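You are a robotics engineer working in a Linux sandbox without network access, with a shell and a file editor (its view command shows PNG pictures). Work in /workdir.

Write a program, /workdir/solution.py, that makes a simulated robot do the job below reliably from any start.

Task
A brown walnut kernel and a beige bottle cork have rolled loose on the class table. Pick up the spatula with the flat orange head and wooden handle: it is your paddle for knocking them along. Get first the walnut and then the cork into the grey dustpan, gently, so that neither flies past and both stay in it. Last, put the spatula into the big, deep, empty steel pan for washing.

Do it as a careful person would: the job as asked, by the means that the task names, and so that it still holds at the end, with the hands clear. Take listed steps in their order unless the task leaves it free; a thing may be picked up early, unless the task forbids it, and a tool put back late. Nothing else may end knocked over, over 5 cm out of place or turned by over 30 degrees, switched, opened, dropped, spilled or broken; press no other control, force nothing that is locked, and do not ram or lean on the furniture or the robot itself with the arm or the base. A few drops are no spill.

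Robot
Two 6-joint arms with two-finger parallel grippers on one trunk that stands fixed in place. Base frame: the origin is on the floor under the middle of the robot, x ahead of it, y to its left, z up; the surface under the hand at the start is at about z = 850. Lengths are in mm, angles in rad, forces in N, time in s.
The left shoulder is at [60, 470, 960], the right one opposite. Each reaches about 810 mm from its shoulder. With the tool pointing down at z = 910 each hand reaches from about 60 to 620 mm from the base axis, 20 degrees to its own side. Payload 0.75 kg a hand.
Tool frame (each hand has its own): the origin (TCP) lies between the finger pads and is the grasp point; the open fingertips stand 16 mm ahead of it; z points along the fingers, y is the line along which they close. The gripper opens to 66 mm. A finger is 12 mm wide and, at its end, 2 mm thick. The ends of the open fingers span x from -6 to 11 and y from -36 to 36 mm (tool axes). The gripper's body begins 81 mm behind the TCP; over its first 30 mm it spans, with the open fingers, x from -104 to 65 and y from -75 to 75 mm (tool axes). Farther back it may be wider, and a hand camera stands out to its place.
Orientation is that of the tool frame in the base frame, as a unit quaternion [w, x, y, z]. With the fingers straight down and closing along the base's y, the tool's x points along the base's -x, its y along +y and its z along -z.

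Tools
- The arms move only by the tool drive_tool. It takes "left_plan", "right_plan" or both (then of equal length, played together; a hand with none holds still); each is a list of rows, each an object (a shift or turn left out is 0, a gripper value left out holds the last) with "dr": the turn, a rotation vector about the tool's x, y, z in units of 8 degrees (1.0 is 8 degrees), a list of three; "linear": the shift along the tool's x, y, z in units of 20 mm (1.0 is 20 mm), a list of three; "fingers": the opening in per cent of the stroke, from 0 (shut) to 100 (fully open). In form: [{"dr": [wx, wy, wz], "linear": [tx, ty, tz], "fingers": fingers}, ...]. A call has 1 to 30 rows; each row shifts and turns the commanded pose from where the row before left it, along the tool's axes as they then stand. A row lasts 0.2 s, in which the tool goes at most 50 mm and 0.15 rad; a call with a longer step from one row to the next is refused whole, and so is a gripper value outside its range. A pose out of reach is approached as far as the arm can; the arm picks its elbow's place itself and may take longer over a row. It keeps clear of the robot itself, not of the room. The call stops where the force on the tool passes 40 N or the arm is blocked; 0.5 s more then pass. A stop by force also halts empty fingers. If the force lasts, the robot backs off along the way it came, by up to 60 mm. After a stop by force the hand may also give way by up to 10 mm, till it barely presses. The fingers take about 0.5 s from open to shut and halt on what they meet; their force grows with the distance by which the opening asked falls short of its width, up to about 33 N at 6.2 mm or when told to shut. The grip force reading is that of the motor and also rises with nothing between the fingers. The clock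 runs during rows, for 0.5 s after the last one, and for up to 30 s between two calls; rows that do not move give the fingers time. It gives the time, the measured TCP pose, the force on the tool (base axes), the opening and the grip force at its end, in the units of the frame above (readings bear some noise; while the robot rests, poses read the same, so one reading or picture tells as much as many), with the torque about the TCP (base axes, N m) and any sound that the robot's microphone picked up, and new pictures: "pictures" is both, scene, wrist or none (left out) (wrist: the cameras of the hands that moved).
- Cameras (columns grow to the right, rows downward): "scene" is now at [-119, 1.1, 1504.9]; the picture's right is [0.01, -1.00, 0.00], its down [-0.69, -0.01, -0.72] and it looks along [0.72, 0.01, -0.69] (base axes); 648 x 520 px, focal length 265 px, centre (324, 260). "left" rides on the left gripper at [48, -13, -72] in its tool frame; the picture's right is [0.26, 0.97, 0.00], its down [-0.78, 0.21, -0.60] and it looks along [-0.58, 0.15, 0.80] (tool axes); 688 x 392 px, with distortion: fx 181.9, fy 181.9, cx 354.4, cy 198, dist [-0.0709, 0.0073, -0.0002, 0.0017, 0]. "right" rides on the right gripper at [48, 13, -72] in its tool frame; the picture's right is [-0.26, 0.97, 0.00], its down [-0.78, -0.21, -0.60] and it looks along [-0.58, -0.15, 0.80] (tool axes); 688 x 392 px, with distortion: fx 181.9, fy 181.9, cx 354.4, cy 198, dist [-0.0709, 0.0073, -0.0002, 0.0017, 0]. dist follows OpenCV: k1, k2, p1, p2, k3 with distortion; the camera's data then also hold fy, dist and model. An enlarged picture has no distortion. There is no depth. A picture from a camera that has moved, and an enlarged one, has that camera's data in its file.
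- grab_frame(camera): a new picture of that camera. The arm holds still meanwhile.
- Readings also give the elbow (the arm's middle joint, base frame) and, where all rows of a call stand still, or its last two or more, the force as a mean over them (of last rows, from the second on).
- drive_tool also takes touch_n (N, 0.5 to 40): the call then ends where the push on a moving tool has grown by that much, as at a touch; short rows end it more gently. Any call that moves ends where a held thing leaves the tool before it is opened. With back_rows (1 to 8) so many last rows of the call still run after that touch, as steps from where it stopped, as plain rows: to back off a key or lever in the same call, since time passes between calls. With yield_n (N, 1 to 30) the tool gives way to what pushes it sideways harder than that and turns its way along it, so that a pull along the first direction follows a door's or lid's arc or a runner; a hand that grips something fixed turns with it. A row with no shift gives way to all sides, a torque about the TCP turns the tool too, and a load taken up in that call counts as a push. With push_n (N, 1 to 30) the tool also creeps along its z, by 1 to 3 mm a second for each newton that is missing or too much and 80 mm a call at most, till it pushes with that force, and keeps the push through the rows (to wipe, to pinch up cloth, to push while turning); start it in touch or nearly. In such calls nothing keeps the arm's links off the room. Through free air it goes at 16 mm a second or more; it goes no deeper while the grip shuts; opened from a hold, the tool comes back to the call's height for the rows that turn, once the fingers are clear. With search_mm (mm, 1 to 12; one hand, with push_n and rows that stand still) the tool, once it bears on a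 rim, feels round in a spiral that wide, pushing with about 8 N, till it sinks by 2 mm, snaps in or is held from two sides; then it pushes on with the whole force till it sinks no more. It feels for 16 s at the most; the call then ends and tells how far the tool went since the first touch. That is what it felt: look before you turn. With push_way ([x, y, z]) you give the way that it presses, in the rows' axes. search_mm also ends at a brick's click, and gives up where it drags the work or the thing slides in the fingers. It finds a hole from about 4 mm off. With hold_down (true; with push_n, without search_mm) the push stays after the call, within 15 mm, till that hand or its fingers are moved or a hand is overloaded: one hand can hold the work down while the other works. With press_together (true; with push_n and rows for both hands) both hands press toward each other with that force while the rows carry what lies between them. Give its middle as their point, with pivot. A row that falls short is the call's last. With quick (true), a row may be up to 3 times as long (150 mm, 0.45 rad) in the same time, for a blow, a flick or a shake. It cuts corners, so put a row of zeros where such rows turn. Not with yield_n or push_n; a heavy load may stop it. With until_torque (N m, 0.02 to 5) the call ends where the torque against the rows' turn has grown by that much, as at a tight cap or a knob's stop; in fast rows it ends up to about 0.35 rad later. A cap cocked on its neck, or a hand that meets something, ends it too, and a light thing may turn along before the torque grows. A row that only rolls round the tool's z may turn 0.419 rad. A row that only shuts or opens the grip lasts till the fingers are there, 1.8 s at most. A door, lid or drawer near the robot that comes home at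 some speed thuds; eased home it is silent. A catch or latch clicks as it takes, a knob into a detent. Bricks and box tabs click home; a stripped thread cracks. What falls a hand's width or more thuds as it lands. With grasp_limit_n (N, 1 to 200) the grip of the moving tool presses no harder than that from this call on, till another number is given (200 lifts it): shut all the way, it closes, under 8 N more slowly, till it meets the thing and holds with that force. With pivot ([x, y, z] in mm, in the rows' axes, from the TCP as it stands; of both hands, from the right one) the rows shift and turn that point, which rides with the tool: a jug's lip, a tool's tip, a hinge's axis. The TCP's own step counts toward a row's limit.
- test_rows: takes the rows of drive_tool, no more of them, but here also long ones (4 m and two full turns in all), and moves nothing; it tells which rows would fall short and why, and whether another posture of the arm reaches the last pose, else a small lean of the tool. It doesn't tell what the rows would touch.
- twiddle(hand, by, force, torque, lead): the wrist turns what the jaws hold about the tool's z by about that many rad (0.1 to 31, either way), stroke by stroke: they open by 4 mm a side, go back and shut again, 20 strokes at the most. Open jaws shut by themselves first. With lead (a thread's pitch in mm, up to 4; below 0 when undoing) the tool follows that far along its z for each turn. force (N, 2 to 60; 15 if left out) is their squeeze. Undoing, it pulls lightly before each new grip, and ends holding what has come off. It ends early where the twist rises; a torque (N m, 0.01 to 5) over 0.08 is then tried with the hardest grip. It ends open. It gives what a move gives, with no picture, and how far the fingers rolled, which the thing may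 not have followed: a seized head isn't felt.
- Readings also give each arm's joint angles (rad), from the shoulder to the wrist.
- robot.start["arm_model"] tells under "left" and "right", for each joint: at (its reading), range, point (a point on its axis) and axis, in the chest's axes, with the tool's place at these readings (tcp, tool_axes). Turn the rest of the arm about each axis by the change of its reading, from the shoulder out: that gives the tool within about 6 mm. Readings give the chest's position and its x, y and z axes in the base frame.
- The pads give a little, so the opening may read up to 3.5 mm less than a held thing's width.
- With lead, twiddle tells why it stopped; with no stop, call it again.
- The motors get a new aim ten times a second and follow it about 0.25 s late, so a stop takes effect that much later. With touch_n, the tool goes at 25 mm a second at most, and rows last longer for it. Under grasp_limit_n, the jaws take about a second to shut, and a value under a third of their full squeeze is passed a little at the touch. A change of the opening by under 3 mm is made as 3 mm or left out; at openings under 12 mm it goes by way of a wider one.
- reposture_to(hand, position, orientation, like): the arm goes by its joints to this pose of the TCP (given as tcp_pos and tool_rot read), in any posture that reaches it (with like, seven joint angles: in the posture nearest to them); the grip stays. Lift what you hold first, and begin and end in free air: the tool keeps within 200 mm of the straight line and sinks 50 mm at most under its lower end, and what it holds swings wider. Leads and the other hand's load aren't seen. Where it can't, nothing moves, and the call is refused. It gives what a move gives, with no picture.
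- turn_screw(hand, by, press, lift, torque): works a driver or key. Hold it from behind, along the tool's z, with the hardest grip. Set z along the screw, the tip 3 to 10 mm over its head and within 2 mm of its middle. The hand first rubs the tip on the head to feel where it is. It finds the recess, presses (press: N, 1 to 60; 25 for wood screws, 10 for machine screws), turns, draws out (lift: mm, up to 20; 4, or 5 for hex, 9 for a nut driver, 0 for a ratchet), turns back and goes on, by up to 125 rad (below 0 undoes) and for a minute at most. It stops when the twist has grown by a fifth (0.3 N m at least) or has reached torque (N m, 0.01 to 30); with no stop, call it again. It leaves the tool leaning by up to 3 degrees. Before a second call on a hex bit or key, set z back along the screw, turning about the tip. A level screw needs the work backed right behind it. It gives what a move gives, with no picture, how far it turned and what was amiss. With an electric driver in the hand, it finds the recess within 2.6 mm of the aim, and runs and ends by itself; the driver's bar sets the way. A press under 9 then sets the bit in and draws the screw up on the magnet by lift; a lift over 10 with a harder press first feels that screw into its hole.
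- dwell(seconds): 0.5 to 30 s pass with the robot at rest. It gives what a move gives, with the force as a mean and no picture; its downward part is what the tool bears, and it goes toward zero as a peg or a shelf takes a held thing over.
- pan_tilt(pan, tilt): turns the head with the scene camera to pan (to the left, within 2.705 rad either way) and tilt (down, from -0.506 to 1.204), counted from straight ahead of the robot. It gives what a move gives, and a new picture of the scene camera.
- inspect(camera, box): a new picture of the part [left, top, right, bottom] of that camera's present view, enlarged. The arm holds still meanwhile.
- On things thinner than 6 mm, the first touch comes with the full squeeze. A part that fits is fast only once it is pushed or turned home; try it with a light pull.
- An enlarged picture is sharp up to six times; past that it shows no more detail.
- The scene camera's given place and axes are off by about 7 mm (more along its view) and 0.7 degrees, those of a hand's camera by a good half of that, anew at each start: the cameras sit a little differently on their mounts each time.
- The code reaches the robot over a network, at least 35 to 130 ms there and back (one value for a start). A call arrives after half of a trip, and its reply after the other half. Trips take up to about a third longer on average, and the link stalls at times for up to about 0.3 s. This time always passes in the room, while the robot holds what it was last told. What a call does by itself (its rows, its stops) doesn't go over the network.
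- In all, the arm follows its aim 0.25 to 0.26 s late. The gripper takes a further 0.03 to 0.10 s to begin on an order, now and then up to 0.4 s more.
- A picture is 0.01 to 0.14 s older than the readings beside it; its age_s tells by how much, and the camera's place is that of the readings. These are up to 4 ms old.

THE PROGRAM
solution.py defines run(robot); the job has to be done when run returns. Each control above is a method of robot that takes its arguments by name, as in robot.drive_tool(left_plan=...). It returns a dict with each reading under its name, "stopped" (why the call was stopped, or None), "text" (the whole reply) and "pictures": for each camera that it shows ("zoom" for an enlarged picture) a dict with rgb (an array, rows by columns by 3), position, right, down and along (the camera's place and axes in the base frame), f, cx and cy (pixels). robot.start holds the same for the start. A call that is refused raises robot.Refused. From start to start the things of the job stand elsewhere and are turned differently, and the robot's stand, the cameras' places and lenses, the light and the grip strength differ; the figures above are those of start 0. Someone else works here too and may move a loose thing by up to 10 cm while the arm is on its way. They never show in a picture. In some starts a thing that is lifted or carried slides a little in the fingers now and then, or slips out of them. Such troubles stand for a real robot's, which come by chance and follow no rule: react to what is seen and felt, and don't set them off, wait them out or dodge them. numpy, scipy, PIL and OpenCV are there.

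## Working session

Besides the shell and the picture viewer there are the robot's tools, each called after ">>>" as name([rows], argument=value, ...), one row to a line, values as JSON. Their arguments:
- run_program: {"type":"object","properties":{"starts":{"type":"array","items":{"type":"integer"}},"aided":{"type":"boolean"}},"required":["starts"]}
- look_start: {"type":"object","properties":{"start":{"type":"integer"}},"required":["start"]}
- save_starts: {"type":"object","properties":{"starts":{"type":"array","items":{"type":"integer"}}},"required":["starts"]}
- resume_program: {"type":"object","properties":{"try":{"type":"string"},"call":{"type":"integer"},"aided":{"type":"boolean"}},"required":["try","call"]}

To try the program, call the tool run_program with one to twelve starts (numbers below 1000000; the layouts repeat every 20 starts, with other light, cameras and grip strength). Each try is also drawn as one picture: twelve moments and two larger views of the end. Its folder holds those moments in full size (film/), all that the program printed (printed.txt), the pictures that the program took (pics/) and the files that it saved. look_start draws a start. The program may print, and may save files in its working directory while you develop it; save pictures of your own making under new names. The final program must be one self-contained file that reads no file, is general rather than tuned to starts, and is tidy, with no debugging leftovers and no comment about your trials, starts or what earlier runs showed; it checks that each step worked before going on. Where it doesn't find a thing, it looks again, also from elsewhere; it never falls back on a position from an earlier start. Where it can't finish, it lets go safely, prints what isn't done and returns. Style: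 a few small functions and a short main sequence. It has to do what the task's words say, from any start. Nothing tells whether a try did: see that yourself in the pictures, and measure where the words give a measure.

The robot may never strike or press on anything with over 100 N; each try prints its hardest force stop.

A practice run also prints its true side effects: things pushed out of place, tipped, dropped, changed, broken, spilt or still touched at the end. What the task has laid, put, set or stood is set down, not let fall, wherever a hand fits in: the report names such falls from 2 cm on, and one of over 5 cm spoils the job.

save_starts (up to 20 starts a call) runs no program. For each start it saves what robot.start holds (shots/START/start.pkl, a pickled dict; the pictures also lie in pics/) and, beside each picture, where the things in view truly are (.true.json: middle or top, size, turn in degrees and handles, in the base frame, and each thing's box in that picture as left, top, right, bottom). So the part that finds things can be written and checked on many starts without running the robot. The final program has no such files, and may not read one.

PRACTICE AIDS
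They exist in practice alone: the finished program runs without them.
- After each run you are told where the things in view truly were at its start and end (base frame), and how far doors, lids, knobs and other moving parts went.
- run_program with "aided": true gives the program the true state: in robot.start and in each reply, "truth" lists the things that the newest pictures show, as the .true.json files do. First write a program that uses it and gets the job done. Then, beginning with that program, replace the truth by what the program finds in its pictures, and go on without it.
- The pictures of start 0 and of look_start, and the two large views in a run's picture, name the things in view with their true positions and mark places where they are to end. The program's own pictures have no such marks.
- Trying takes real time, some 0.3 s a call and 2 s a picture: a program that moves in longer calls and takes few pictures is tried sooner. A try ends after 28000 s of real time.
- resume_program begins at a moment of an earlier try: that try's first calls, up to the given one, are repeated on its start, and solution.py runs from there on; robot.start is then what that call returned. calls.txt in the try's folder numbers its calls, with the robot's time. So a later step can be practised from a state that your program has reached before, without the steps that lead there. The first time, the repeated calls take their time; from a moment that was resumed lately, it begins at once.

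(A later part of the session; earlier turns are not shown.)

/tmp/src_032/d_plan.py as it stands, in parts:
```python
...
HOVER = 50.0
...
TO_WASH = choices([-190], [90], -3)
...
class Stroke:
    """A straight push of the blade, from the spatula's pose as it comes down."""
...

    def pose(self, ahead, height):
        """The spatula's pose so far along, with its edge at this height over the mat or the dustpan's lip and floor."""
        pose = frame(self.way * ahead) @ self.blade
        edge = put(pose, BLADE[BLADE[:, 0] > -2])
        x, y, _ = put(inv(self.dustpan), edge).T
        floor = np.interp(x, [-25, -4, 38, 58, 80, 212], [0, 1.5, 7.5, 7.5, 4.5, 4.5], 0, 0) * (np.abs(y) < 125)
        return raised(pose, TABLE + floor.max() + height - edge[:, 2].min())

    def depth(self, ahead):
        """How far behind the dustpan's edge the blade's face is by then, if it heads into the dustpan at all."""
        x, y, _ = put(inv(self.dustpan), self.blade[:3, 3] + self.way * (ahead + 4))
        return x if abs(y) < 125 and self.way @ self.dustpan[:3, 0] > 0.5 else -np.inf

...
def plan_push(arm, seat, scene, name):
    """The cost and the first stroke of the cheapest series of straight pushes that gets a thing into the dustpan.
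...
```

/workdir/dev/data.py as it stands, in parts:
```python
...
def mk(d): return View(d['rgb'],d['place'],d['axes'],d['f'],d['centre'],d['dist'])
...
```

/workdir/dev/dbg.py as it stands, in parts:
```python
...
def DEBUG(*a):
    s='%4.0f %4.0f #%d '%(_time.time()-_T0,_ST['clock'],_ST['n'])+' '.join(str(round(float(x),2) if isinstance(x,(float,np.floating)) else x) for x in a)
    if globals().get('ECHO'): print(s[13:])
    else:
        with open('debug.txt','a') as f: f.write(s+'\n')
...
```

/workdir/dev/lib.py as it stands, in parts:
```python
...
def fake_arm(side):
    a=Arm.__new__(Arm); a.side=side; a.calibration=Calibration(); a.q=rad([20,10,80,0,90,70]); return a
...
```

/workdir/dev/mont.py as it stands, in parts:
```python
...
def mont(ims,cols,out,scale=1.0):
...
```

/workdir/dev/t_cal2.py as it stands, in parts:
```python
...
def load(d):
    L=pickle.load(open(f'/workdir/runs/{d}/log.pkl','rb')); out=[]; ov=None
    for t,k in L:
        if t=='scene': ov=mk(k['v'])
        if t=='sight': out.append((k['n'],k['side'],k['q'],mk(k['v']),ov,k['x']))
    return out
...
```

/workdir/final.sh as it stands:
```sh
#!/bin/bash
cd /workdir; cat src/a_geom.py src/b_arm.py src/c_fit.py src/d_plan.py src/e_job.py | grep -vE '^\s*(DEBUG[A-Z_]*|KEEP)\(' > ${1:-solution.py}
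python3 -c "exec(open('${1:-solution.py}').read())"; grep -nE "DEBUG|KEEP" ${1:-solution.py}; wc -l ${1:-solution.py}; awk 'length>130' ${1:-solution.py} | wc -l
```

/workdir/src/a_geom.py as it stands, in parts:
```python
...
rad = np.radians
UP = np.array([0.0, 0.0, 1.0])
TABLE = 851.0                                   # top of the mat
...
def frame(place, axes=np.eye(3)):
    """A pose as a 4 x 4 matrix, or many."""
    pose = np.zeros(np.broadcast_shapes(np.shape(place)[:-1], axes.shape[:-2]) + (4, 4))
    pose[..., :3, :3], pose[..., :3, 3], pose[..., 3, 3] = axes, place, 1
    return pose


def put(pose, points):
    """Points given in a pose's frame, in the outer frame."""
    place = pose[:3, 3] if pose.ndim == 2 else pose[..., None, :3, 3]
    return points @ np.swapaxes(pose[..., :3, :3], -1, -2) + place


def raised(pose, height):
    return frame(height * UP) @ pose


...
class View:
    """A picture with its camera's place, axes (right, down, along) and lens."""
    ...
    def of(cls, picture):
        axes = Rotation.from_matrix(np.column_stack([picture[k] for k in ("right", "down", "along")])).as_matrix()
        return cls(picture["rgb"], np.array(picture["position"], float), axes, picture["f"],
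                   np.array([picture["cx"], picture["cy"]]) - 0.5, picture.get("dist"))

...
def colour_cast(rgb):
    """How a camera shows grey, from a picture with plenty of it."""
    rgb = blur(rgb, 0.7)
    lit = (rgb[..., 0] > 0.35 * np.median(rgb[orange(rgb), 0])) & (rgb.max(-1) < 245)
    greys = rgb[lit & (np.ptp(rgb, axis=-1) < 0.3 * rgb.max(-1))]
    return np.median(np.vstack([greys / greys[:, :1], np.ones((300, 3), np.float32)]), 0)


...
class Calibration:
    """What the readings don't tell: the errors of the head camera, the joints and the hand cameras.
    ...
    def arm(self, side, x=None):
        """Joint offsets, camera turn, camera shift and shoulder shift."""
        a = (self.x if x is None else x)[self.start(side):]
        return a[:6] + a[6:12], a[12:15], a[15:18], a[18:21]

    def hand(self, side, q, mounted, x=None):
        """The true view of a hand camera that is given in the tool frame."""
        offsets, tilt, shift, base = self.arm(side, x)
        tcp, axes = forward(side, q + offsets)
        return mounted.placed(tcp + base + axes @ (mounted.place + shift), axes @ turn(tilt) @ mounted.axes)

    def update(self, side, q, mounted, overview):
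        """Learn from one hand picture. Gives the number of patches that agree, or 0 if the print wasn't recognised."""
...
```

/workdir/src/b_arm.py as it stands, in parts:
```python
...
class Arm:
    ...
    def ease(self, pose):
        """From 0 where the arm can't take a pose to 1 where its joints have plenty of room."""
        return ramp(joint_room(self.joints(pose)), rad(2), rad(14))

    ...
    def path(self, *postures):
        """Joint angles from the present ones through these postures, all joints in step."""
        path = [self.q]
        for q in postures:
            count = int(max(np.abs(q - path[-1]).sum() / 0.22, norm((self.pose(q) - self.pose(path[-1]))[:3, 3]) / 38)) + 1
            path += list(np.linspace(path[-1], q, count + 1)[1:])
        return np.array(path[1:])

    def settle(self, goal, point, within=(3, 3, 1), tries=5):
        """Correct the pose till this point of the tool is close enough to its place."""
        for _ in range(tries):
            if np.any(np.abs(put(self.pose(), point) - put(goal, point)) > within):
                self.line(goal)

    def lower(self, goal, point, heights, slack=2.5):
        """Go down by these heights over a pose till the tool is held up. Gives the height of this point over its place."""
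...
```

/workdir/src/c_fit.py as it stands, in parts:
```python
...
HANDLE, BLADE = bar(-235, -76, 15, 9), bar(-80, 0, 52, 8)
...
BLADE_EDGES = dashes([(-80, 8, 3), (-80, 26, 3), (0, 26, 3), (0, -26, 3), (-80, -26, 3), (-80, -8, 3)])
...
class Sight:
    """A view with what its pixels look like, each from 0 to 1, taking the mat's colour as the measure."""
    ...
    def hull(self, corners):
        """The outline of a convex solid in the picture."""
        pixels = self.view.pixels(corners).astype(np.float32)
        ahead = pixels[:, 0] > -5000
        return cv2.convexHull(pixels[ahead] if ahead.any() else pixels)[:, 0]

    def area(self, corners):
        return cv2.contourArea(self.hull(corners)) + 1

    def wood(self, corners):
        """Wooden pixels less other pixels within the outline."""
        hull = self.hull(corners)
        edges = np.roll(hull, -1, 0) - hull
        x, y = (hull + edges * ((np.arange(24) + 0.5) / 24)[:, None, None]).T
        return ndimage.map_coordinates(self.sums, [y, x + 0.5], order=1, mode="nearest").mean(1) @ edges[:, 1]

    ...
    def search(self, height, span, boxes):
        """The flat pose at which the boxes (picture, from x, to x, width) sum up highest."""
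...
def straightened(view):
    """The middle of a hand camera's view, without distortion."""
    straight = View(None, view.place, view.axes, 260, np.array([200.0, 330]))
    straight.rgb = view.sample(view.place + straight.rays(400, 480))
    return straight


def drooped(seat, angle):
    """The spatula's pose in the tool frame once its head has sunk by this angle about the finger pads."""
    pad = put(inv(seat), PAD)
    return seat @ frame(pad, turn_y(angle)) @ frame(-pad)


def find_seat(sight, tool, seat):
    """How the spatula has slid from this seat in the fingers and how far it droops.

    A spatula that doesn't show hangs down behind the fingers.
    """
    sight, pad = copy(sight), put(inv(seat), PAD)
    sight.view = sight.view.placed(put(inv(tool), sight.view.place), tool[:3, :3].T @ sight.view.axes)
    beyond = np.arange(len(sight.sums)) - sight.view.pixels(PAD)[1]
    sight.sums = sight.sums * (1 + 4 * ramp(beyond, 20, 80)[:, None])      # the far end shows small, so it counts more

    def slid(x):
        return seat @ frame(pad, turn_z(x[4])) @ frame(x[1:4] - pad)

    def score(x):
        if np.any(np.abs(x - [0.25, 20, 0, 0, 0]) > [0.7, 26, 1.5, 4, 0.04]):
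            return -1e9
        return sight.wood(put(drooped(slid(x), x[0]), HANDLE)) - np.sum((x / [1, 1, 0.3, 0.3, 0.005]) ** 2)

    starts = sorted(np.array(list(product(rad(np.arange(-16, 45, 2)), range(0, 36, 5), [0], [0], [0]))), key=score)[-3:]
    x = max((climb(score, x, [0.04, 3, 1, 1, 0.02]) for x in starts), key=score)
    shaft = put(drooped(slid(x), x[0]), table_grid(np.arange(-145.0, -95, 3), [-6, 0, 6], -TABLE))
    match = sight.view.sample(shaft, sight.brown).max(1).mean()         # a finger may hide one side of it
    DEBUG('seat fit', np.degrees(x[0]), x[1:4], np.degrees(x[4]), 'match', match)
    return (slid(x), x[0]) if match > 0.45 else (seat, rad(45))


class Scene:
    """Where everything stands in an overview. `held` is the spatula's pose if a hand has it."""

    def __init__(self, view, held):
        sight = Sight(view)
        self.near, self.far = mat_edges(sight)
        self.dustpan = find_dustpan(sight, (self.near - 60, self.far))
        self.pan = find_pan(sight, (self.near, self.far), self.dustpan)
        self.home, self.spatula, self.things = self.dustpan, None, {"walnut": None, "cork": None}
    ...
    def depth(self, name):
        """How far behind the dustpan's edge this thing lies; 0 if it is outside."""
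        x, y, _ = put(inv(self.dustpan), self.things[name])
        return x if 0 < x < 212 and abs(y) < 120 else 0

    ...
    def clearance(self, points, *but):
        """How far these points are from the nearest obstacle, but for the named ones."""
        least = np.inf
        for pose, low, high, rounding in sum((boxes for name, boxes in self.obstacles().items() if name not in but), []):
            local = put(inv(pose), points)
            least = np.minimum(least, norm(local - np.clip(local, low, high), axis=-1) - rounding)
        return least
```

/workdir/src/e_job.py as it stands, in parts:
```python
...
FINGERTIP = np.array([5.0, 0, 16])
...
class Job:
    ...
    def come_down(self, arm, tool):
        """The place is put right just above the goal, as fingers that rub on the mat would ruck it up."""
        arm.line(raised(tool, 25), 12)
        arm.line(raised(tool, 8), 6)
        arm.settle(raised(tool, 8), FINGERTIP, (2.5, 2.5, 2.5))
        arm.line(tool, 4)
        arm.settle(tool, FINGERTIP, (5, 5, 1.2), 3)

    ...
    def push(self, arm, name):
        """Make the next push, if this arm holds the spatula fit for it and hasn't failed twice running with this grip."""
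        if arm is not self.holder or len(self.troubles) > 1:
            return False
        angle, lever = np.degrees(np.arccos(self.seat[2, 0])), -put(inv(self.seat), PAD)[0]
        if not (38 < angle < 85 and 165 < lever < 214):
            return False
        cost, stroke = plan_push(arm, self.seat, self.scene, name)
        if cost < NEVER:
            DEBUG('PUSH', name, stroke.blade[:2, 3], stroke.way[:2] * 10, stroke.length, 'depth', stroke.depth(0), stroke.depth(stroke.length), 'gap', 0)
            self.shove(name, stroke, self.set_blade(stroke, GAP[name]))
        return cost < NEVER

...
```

View /workdir/v/a.png

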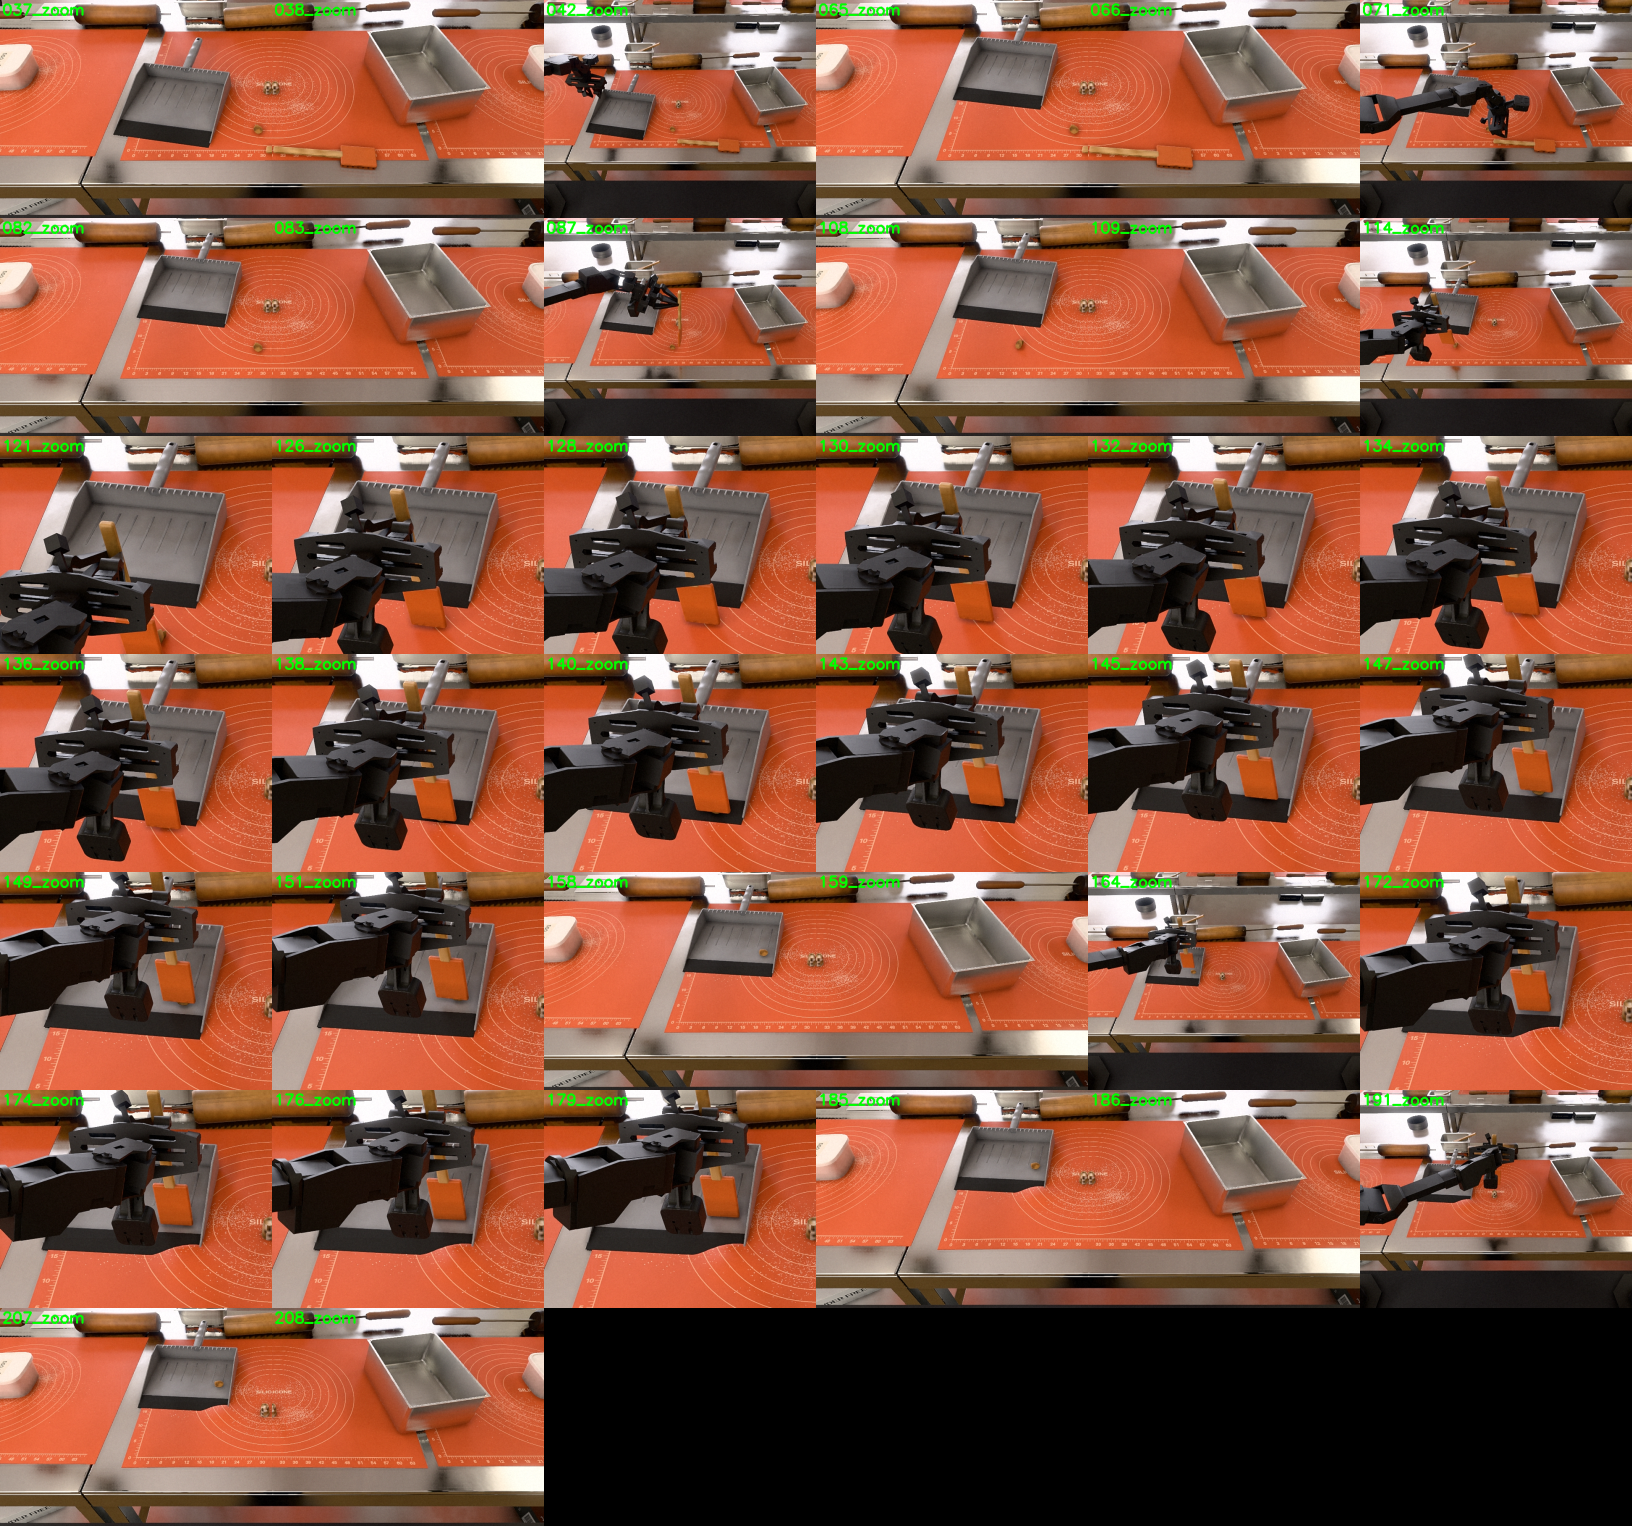

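```bash
cd /workdir && grep -n "DEBUG\|KEEP" src/e_job.py | cut -c1-220; cat dev/lib.py | head -60; cat dev/t_wb3.py; ls runs | grep -c . ; du -sh runs
```

```text
57:        DEBUG_SCENE(self)
65:            DEBUG_SEAT(self)
96:        DEBUG('travel', arm.side, np.degrees(q).round(), round(float(min(map(risk, paths))), 2))
105:            DEBUG_VIEW('startled', glance, [])
117:                KEEP('sight', v=vars(pictures[-1][1]), q=arm.q, side=arm.side, x=self.calibration.x.copy())
140:        DEBUG('gripped', arm.gap, arm.reply[arm.side + '_grip_force'], (inv(goal) @ arm.pose())[:3, 3], 'tilt', np.degrees(seen[2, 0]))
157:        DEBUG_TRUTH(self, 'release')
195:            DEBUG_TRUTH(self, 'wall', arm.gap)
201:                DEBUG_TRUTH(self, 'sliding')
203:            DEBUG_TRUTH(self, 'sliding')
205:            DEBUG_TRUTH(self, 'slid', arm.gap)
256:            DEBUG('PUSH', name, stroke.blade[:2, 3], stroke.way[:2] * 10, stroke.length, 'depth', stroke.depth(0), stroke.depth(stroke.length), 'gap', 0)
273:        DEBUG_TRUTH(self, 'touched', 'x')
278:        DEBUG_TRUTH(self, 'down', 'x')
294:            DEBUG_TRUTH(self, 'd%.0f' % max(depth, -999), name) if depth > -36 or done == stroke.length else None
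296:                DEBUG('FLICK')
299:                DEBUG_TRUTH(self, 'flicked', name)
351:            DEBUG('TROUBLE', trouble)
exec(open('/workdir/dev/data.py').read())
for f in ('b_arm','c_fit','d_plan'): exec(compile(open(f'/workdir/src/{f}.py').read(),f'/workdir/src/{f}.py','exec'))
import time
def yaw(P): return np.degrees(np.arctan2(P[1,0],P[0,0]))
def wrap(a,p=360): return (a+p/2)%p-p/2
def fake_arm(side):
    a=Arm.__new__(Arm); a.side=side; a.calibration=Calibration(); a.q=rad([20,10,80,0,90,70]); return a
def true_scene(s):
    T=truth(s); sc=Scene.__new__(Scene); m=T['baking mat']['centre'] if 'baking mat' in T else [650,0]
    sc.near,sc.far=m[0]-250,m[0]+250
    t=T['dustpan']; sc.dustpan=frame(lifted(np.array(t['centre'])+171.5*heading(rad(t['yaw']))),turn_z(rad(t['yaw']+180)))
    t=T['deep steel pan']; sc.pan=frame(lifted(t['centre']),turn_z(rad(t['yaw'])))
    t=T['dough spatula']; sc.spatula=frame(lifted(np.array(t['centre'])+117.5*heading(rad(t['yaw'])),4.5),turn_z(rad(t['yaw'])))
    sc.things={'walnut':lifted(T['walnut kernel']['centre']),'cork':lifted(T['bottle cork']['centre'])}
    return sc
exec(open('/workdir/dev/lib.py').read())
from multiprocessing import Pool
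cv2.setNumThreads(1); OUT=[]
DEBUG=lambda *a:OUT.append(a)
def one(d):
    L=pickle.load(open(d+'/log.pkl','rb')); R=[]
    cast={s:colour_cast(cv2.imread(f'{d}/pics/000_{s}.png')[...,::-1].copy()) for s in('left','right')}
    for i,(t,k) in enumerate(L):
        if t in('sight','rest'): last=k
        if t=='view_take':
            H=k['solids'][0]; c=H.mean(0); u=np.linalg.svd(H-c)[2][0]; P=c+np.outer(np.arange(-68,70,5),u); r=[]
            for w in(None,cast[last['side']]):
                S=Sight(mk(k['v']),w); r+=[S.view.sample(P,S.brown).mean(),S.view.sample(P,S.mat).mean(),S.wood(H)/S.area(H),S.view.sample(k['solids'][1]*0.6+0.4*k['solids'][1].mean(0),S.head).mean()]
            R.append(('take',d[14:],k['n'],np.array(r)))
        if t=='seat':
            c=Calibration(); c.x=last['x']; v=straightened(c.hand(last['side'],last['q'],mk(last['v']))); a=fake_arm(last['side']); a.calibration=c; a.q=last['q']; r=[]
            for w in(None,cast[last['side']]):
                lv,dr=find_seat(Sight(v,w),a.pose(),k['before']); r+=[np.degrees(dr),OUT[-1][2][0],OUT[-1][-1]]
            R.append(('seat',d[14:],k['n'],np.array(r)))
    return R
R=sum(Pool(2).map(one,sorted(glob.glob('/workdir/runs/02[89]_*')+glob.glob('/workdir/runs/03[02]_*'))),[])
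np.set_printoptions(precision=2,suppress=True,linewidth=170)
T=[r for r in R if r[0]=='take']; print(len(T),np.percentile([r[3] for r in T],[0,2,10,50],axis=0))
for r in sorted(T,key=lambda r:min(r[3][2],r[3][6]))[:8]: print(*r)
S=[r for r in R if r[0]=='seat']; print(len(S),np.percentile([r[3][[2,5]] for r in S],[0,1,5,50],axis=0).T)
for r in sorted(S,key=lambda r:-abs(r[3][0]-r[3][3]))[:6]: print(*r)
161
14G	runs
```

```bash
cd /workdir && grep -hE "PUSH|touched|gripped|  down" runs/032_start421/debug.txt | cut -c1-210 | head -30
```

```text
 275  112 #38 gripped 14.8 30.7 [ 0.4 -0.   1.8] tilt 0.0
 432  162 #62 gripped 14.8 33.1 [0.2 0.8 1.2] tilt 0.0
 487  170 #67 PUSH walnut [382.6  94.9] [-9.   4.4] 57.72 depth -inf -inf gap 0
 563  192 #76     touched x tip [385.6  92.9] low -2.6 true 0 cerr [ 3.  -1.5 -3. ] W (359 110 4 y-174 t23) C (450 80 14 y-180 t0) D (537 290 32 y180 t0)
 571  192 #78     down x tip [382.5  93.8] low 2.9 true 6 cerr [ 3.4 -1.7 -3.6] W (359 110 4 y-174 t23) C (450 80 14 y-180 t0) D (537 290 32 y180 t0)
 649  210 #88 PUSH walnut [309.9  97.9] [-0.1 10. ] 93.0 depth -inf -inf gap 0
 721  227 #96     touched x tip [312.2  94.6] low -2.4 true 0 cerr [ 2.6 -1.6 -2.7] W (312 132 5 y-161 t20) C (450 80 14 y-180 t0) D (537 290 32 y180 t0)
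 742  230 #100     down x tip [308.9  98.4] low 1.6 true 4 cerr [ 1.6 -3.1 -2.9] W (312 132 5 y-161 t20) C (450 80 14 y-180 t0) D (537 290 32 y180 t0)
 837  244 #111 PUSH walnut [279.  212.9] [10.   0.1] 173.0 depth -84.45 88.55 gap 0
 932  268 #119     touched x tip [280.7 210.3] low -1.4 true 0 cerr [ 1.1 -1.8 -1.7] W (312 206 4 y171 t23) C (450 80 14 y-180 t0) D (537 290 32 y180 t0)
 942  270 #122     down x tip [277.7 212. ] low 2.5 true 4 cerr [ 1.6 -1.6 -1.9] W (312 206 4 y171 t23) C (450 80 14 y-180 t0) D (537 290 32 y180 t0)
1148  303 #158 PUSH cork [478.6  65. ] [-9.   4.3] 147.16 depth -inf -inf gap 0
1208  325 #167     touched x tip [478.7  62.9] low -0.7 true 0 cerr [ 2.3 -0.2 -1. ] W (463 192 9 y85 t18) C (450 80 14 y-180 t0) D (539 289 32 y-180 t0)
1227  329 #173     down x tip [479.5  66.1] low 5.2 true 6 cerr [ 2.5 -0.9 -1.3] W (463 192 9 y85 t18) C (450 80 14 y-180 t0) D (539 289 32 y-180 t0)
1327  352 #187 PUSH cork [331.3 105.1] [-0.1 10. ] 113.0 depth -inf -inf gap 0
1375  369 #194     touched x tip [331.7 103.6] low -0.9 true 0 cerr [ 2.1 -1.9 -1.3] W (463 191 9 y84 t18) C (330 139 15 y-179 t0) D (539 289 32 y-180 t0)
1387  372 #198     down x tip [330.3 104.8] low 5.2 true 7 cerr [ 1.3 -1.2 -1.3] W (463 191 9 y84 t18) C (330 139 15 y-179 t0) D (539 289 32 y-180 t0)
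1460  388 #210 PUSH cork [299.4 233.1] [10.   0.1] 153.0 depth -65.69 87.31 gap 0
1523  411 #218     touched x tip [301.5 230.3] low -0.5 true 0 cerr [ 1.2 -1.7 -0.8] W (463 191 9 y84 t18) C (332 235 15 y-171 t0) D (539 289 32 y-180 t0)
1535  414 #222     down x tip [298.6 233.2] low 5.3 true 6 cerr [ 1.6 -2.  -1.1] W (463 191 9 y84 t18) C (332 235 15 y-171 t0) D (539 289 32 y-180 t0)
1624  431 #237 PUSH cork [345.9 240.6] [10.   0.3] 113.0 depth -22.57 90.43 gap 0
1688  454 #245     touched x tip [348.3 240.2] low -0.1 true 0 cerr [ 2.4 -2.4 -0.4] W (467 190 9 y85 t18) C (379 243 13 y119 t87) D (541 289 32 y-179 t0)
1704  457 #249     down x tip [346.2 239.5] low 6.3 true 6 cerr [ 3.  -2.  -0.1] W (467 190 9 y85 t18) C (379 243 13 y120 t87) D (542 289 32 y-179 t0)
1949  522 #297 gripped 14.8 33.1 [-0.4  1.3  2.2] tilt 0.0
```

```bash
cd /workdir && cat > dev/t_gr.py <<'E'
import glob,re,numpy as np
np.set_printoptions(precision=1,suppress=True,linewidth=170)
D=[];G=[];n=0;on=0;runs=0
for d in sorted(glob.glob('/workdir/runs/029_*')+glob.glob('/workdir/runs/03[02]_*')):
    prev=None; runs+=1
    for l in open(d+'/debug.txt'):
        if 'gripped' in l:
            prev=None; m=re.search(r'gripped (\S+) (\S+) \[(.*?)\]',l); G.append([float(m[1]),*map(float,m[3].split())])
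        if 'PUSH' in l:
            m=re.search(r'PUSH (\w+) \[(.*?)\] \[(.*?)\] (\S+) depth (\S+)',l); dep=float(m[5]); way=np.array(m[3].split(),float)/10; name=m[1]
        if 'touched' in l:
            m=re.search(r'low (\S+) true (\S+)',l)
            if not m: continue
            e=float(m[1])-float(m[2]); n+=1
            if dep>-6:
                on+=1
                if prev: D.append([dep,e-prev[0],way@prev[1],name=='cork'])
                else: print('no prev',d[-12:],dep)
            prev=(e,way)
D=np.array(D); print(runs,n,on); print(D[np.argsort(D[:,0])].T)
G=np.array(G); print(len(G),np.percentile(G,[0,5,25,50,75,95,100],axis=0))
E
python3 dev/t_gr.py; sed -n 125,145p src/e_job.py; grep -n "def find_seat" -A32 src/c_fit.py | grep DEBUG; grep -n "DEBUG\|KEEP" src/b_arm.py src/c_fit.py | cut -c1-200
```

```text
no prev 029_start344 60.66
no prev 030_start405 58.5
no prev 030_start413 57.29
no prev 032_start405 51.64
no prev 032_start428 43.85
36 326 16
[[-3.9 -2.3 -1.  21.8 22.2 28.  33.9 47.4 55.5 56.1 59.4]
 [ 0.2  0.4  4.8 10.2 -2.2 -0.8  1.  -0.4  4.3  0.3  5.3]
 [ 1.   1.   1.   1.   1.   1.   1.   1.   1.   1.   1. ]
 [ 0.   0.   0.   0.   0.   0.   0.   0.   0.   0.   0. ]]
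189 [[14.7 -3.4 -2.3 -2.3]
 [14.8 -1.5 -1.3 -0.8]
 [14.8 -0.4 -0.5  0.3]
 [14.9  0.2  0.   0.8]
 [15.   0.7  0.5  1.3]
 [15.1  1.4  1.3  2.1]
 [15.2  2.7  2.9  2.7]]

    def come_down(self, arm, tool):
        """The place is put right just above the goal, as fingers that rub on the mat would ruck it up."""
        arm.line(raised(tool, 25), 12)
        arm.line(raised(tool, 8), 6)
        arm.settle(raised(tool, 8), FINGERTIP, (2.5, 2.5, 2.5))
        arm.line(tool, 4)
        arm.settle(tool, FINGERTIP, (5, 5, 1.2), 3)

    def take_spatula(self, arm, tool):
        sight = self.approach(arm, raised(self.scene.spatula @ tool, HOVER), fingers=65)
        seen = confirm_spatula(sight, self.calibration.head(self.overview), self.scene.spatula)
        goal = raised(seen @ tool, 2 * (abs(seen[2, 0]) > 0.04))        # the fingers stay over what it may rest on
        self.come_down(arm, goal)
        arm.grip(0)
        DEBUG('gripped', arm.gap, arm.reply[arm.side + '_grip_force'], (inv(goal) @ arm.pose())[:3, 3], 'tilt', np.degrees(seen[2, 0]))
        if 11 < arm.gap < 19:
            self.holder, self.droop = arm, 0.0
            self.first_seat = self.level = self.seat = inv(goal) @ seen
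        else:
            arm.grip(65)
299-    DEBUG('seat fit', np.degrees(x[0]), x[1:4], np.degrees(x[4]), 'match', match)
src/b_arm.py:62:                DEBUG('STOP', self.reply["text"])
src/b_arm.py:66:        DEBUG_ERR(self, last)
src/b_arm.py:103:            DEBUG('touch', aim, height)
src/b_arm.py:122:        KEEP('sight' if overview else 'rest', v=vars(view), q=self.q, side=self.side, x=self.calibration.x.copy())
src/c_fit.py:144:    DEBUG('dustpan', sight.edges(put(pose, DUSTPAN_EDGES)))
src/c_fit.py:158:    DEBUG('pan', sight.edges(put(pose, PAN_EDGES)))
src/c_fit.py:209:        DEBUG('propped', match, np.degrees(propped[2, 0]))
src/c_fit.py:214:    DEBUG_VIEW('take', sight, [put(seen, HANDLE), put(seen, BLADE)], wood, mat, (inv(pose) @ seen)[:3, 3], difference)
src/c_fit.py:224:    DEBUG('in pan', None if spatula is None else np.abs(put(inv(pan) @ spatula, SPATULA)).max(0))
src/c_fit.py:252:        DEBUG('things', misfits['walnut'][number], misfits['cork'][number], sizes['cork'], core.mean(0) * 100, looks[4:], grid[patch].mean(0)[:2], slant) if min(misfits[n][number] for
src/c_fit.py:299:    DEBUG('seat fit', np.degrees(x[0]), x[1:4], np.degrees(x[4]), 'match', match)
src/c_fit.py:347:        DEBUG('bared', [round(float(sight.view.sample(points, mat).mean()), 2) for points, limit in tops])
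```

```bash
cd /workdir && cp -r src /tmp/src_033 && python3 - <<'E'
import re
p='src/c_fit.py'; s=open(p).read()
s=s.replace("if np.any(np.abs(x - [0.25, 20, 0, 0, 0]) > [0.7, 26, 1.5, 4, 0.04]):","if np.any(np.abs(x - [1.05, 20, 0, 0, 0]) > [1.5, 26, 1.5, 4, 0.04]):")
s=s.replace("rad(np.arange(-16, 45, 2))","rad(np.arange(-16, 145, 2))")
open(p,'w').write(s)
E
cat > dev/t_big.py <<'E'
exec(open('/workdir/dev/lib.py').read())
import json
sys.path.insert(0,'/workdir/dev')
from mont import mont
OUT=[]; DEBUG=lambda *a:OUT.append(a)
d='/workdir/runs/033_start510/pics/'
cast=colour_cast(cv2.imread(d+'000_right.png')[...,::-1].copy()); ims=[]
for n in (375,379,385,390,394,400):
    j=json.load(open(d+f'{n}_right.json')); j['rgb']=cv2.imread(d+f'{n}_right.png')[...,::-1].copy()
    j.update(position=[48,13,-72],right=[-0.26,0.97,0],down=[-0.78,-0.21,-0.6],along=[-0.58,-0.15,0.8])
    S=Sight(straightened(View.of(j)),cast); t=time.time(); lv,dr=find_seat(S,np.eye(4),inv(TO_WASH[0][0])); print(n,round(np.degrees(dr)),OUT[-1],round(time.time()-t,2))
    im=S.view.rgb[...,::-1].copy()
    for s in (HANDLE,BLADE): cv2.polylines(im,[S.hull(put(drooped(lv,dr),s)).round().astype(np.int32)],True,(0,255,0),1)
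    ims.append(im)
mont(ims,6,'/workdir/v/a.png',0.7)
E
python3 dev/t_big.py | cut -c1-200; cat dev/data.py | head -30
```

```text
375 98 ('seat fit', np.float64(98.24949115142383), array([ 4.7, -1.5,  1. ]), np.float64(-1.121109777996072), 'match', np.float32(1.0)) 0.4
379 98 ('seat fit', np.float64(98.16363020256189), array([ 7.4, -1.1, -0.3]), np.float64(-0.40062819397314337), 'match', np.float32(1.0)) 0.27
385 106 ('seat fit', np.float64(105.95213282296397), array([-1.4, -1.4,  1.9]), np.float64(2.2887078389152156), 'match', np.float32(1.0)) 0.29
390 146 ('seat fit', np.float64(146.09828205656638), array([-0.5, -1. ,  0.5]), np.float64(1.6378441383767413), 'match', np.float32(1.0)) 0.42
394 142 ('seat fit', np.float64(142.2930330015253), array([-3.8, -1.5,  2.5]), np.float64(0.12089774118422428), 'match', np.float32(1.0)) 0.35
400 144 ('seat fit', np.float64(144.24529397147478), array([-2.4, -1.4,  1.2]), np.float64(0.7598110922916772), 'match', np.float32(1.0)) 0.21
import sys,glob,pickle,re,json
sys.path.insert(0,'/workdir'); sys.path.insert(0,'/workdir/dev')
exec(open('/workdir/src/a_geom.py').read()); exec(open('/workdir/dev/dbg.py').read()); ECHO=1
from mont import mont
import os
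def truth(s):
    T={}
    for c in ('scene','left','right'):
        for t in json.load(open(f'/workdir/shots/{s%20}/pics/000_{c}.true.json'))['things']:
            T.setdefault(t['name'],t)
    return T
def mk(d): return View(d['rgb'],d['place'],d['axes'],d['f'],d['centre'],d['dist'])
def surveys(pat='00[67]_*'):
    for d in sorted(glob.glob('/workdir/runs/'+pat),key=lambda d:int(d.split('start')[1])):
        if not os.path.exists(d+'/log.pkl'): continue
        s=int(d.split('start')[1]); L=pickle.load(open(d+'/log.pkl','rb'))
        cal=Calibration(); cs=[k['x'] for t,k in L if t=='cal']
        if cs: cal.x=cs[0]
        yield s,cal.head(mk([k for t,k in L if t=='survey'][0]['v'])),truth(s)
```

View /workdir/v/a.png

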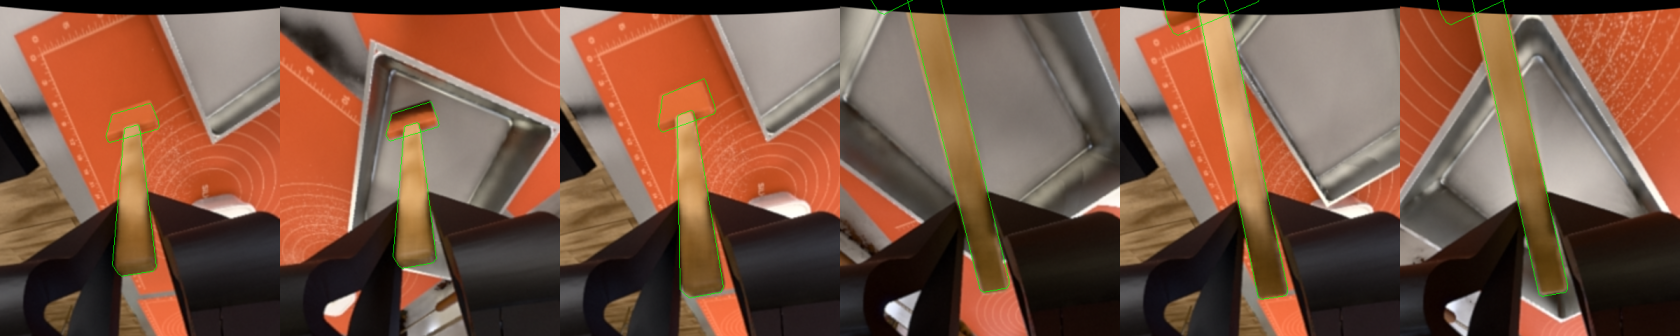

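```bash
cd /workdir && python3 - <<'E'
p='src/c_fit.py'; s=open(p).read()
old='''    return (slid(x), x[0]) if match > 0.45 else (seat, rad(45))
'''
new='''    if match < 0.45:
        return seat, rad(45)
    if x[0] > np.pi / 2:                        # swung through, so it is nearer to lying on its other face
        return drooped(slid(x), np.pi) @ np.diag([1, -1, -1, 1]), np.pi - x[0]
    return slid(x), x[0]
'''
assert old in s; s=s.replace(old,new); open(p,'w').write(s)

p='src/d_plan.py'; s=open(p).read()
old=s[s.index("    def pose(self, ahead, height):"):s.index("    def depth(self, ahead):")]
new='''    def edge(self, ahead):
        return put(self.blade, BLADE[BLADE[:, 0] > -2]) + self.way * ahead

    def floor(self, ahead):
        """The height of the dustpan's lip or floor under the blade so far along; 0 over the mat."""
        x, y, _ = put(inv(self.dustpan), self.edge(ahead)).T
        return np.max(np.interp(x, [-25, -4, 38, 58, 80, 212], [0, 1.5, 7.5, 7.5, 4.5, 4.5], 0, 0) * (np.abs(y) < 125))

    def pose(self, ahead, height):
        """The spatula's pose so far along, with its edge at this height over what lies under it."""
        lift = TABLE + self.floor(ahead) + height - self.edge(ahead)[:, 2].min()
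        return frame(self.way * ahead + lift * UP) @ self.blade

    def from_mat(self, arm, seat, scene):
        """The stroke begun before the dustpan if there is room, as a blade that bears on the lip can press it under the mat."""
        for back in range(0, 150, 10):
            poses = np.array([self.pose(-back, height) for height in (8, HOVER + 8)])
            if back and min(scene.clearance(put(poses, BLADE_EDGES[:, 0])).min(), arm.ease(poses @ inv(seat)).min()) <= 0:
                break
            if self.floor(-back) < 1.5:
                return Stroke(self.dustpan, frame(-back * self.way) @ self.blade, self.way, self.length + back)
        return self

'''
s=s.replace(old,new); open(p,'w').write(s)

p='src/e_job.py'; s=open(p).read()
old='''        goal = raised(seen @ tool, 2 * (abs(seen[2, 0]) > 0.04))        # the fingers stay over what it may rest on
        self.come_down(arm, goal)
'''
new='''        propped = abs(seen[2, 0]) > 0.04
        goal = raised(seen @ tool, 2 * propped)                 # the fingers stay over what it may rest on
        self.come_down(arm, goal)
        if goal[0, 3] < self.scene.near + 70 and not propped:   # fingers that shut on the mat would pinch up its edge
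            arm.settle(raised(goal, arm.lower(goal, FINGERTIP, (-3, -6, -9)) + 2.5), FINGERTIP, (5, 5, 0.8))
'''
assert old in s; s=s.replace(old,new)
print(s[s.index("        cost, stroke = plan_push(arm, self.seat"):][:500])
open(p,'w').write(s)
E
cat > dev/t_seat4.py <<'E'
exec(open('/workdir/dev/lib.py').read())
from multiprocessing import Pool
cv2.setNumThreads(1); OUT=[]
DEBUG=lambda *a:OUT.append(a)
src=open('/tmp/src_033/c_fit.py').read(); exec(src[src.index('def find_seat'):src.index('class Scene')].replace('def find_seat','def old_seat'))
def one(d):
    L=pickle.load(open(d+'/log.pkl','rb')); R=[]
    cast={s:colour_cast(cv2.imread(f'{d}/pics/000_{s}.png')[...,::-1].copy()) for s in('left','right')}
    for i,(t,k) in enumerate(L):
        if t in('sight','rest'): last=k
        if t=='seat':
            c=Calibration(); c.x=last['x']; v=straightened(c.hand(last['side'],last['q'],mk(last['v']))); a=fake_arm(last['side']); a.calibration=c; a.q=last['q']; r=[]
            S=Sight(v,cast[last['side']])
            for f in (old_seat,find_seat):
                f(S,a.pose(),k['before']); r+=[OUT[-1][1],OUT[-1][2][0],OUT[-1][-1]]
            R.append((d[14:],k['n'],np.array(r)))
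    return R
R=sum(Pool(2).map(one,sorted(glob.glob('/workdir/runs/02[89]_*')+glob.glob('/workdir/runs/03[02]_*'))),[])
np.set_printoptions(precision=2,suppress=True,linewidth=170)
print(len(R))
for r in sorted(R,key=lambda r:-abs(r[2][0]-r[2][3]))[:10]: print(*r)
E
(time python3 dev/t_seat4.py) 2>&1 | tail -16
```

```text
        cost, stroke = plan_push(arm, self.seat, self.scene, name)
        if cost < NEVER:
            DEBUG('PUSH', name, stroke.blade[:2, 3], stroke.way[:2] * 10, stroke.length, 'depth', stroke.depth(0), stroke.depth(stroke.length), 'gap', 0)
            self.shove(name, stroke, self.set_blade(stroke, GAP[name]))
        return cost < NEVER

    def set_blade(self, stroke, gap):
        """Bring the blade down behind a thing, touch the ground and lift it by this gap. Gives the height to keep.
577
030_start348 326 [ -9.81   5.99   1.   101.6   -6.     0.7 ]
030_start348 407 [-9.39  4.41  1.   98.09 -6.    0.88]
030_start348 478 [-9.19  2.51  1.   97.66 -2.67  0.88]
030_start348 263 [-9.11  5.86  1.   97.4  -6.    0.85]
030_start348 284 [-9.04  6.18  1.   96.85 -5.99  0.84]
030_start348 438 [-9.61  1.98  1.   94.36 -3.66  1.  ]
032_start439 326 [23.   31.    1.   48.76 -0.74  1.  ]
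029_start346 228 [30.94 26.27  1.   48.95  6.92  1.  ]
032_start439 199 [45.39  5.99  1.   48.86  8.97  1.  ]
029_start340 308 [31.94 28.42  1.   31.67 28.2   1.  ]

real	2m43.252s
user	4m43.421s
sys	0m4.237s
```

```bash
cd /workdir && cat > dev/t_seat5.py <<'E'
exec(open('/workdir/dev/lib.py').read())
OUT=[]; DEBUG=lambda *a:OUT.append(a)
src=open('/tmp/src_033/c_fit.py').read(); exec(src[src.index('def find_seat'):src.index('class Scene')].replace('def find_seat','def old_seat'))
ims=[]
for d,ns in (('030_start348',(326,438)),('032_start439',(326,199)),('029_start346',(228,))):
    d='/workdir/runs/'+d; L=pickle.load(open(d+'/log.pkl','rb'))
    cast={s:colour_cast(cv2.imread(f'{d}/pics/000_{s}.png')[...,::-1].copy()) for s in('left','right')}
    for t,k in L:
        if t in('sight','rest'): last=k
        if t=='seat' and k['n'] in ns:
            c=Calibration(); c.x=last['x']; v=straightened(c.hand(last['side'],last['q'],mk(last['v']))); a=fake_arm(last['side']); a.calibration=c; a.q=last['q']
            S=Sight(v,cast[last['side']]); im=v.rgb[...,::-1].copy()
            for f,col in ((old_seat,(0,255,0)),(find_seat,(255,0,0))):
                lv,dr=f(S,a.pose(),k['before']); W=a.pose()@drooped(lv,dr)
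                for s in (HANDLE,BLADE): cv2.polylines(im,[S.hull(put(W,s)).round().astype(np.int32)],True,col,1)
                print(k['n'],round(OUT[-1][1]),'wood',round(S.wood(put(W,HANDLE))),'area',round(S.area(put(W,HANDLE))),'true',k['T']['dough spatula']['tilt'])
            ims+=[np.vstack([im,np.dstack([(S.brown*255).astype(np.uint8)]*3)])]
mont(ims,5,'/workdir/v/a.png',0.85)
E
python3 dev/t_seat5.py
```

```text
326 -10 wood 12404 area 13404 true 7
326 102 wood 9366 area 17289 true 7
438 -10 wood 12651 area 14824 true 7
438 94 wood 8721 area 16166 true 7
199 45 wood 1678 area 3468 true 58
199 49 wood 1826 area 3348 true 58
326 23 wood 2905 area 3380 true 44
326 49 wood 2939 area 5259 true 44
228 31 wood 2041 area 2540 true 51
228 49 wood 1404 area 2874 true 51
```

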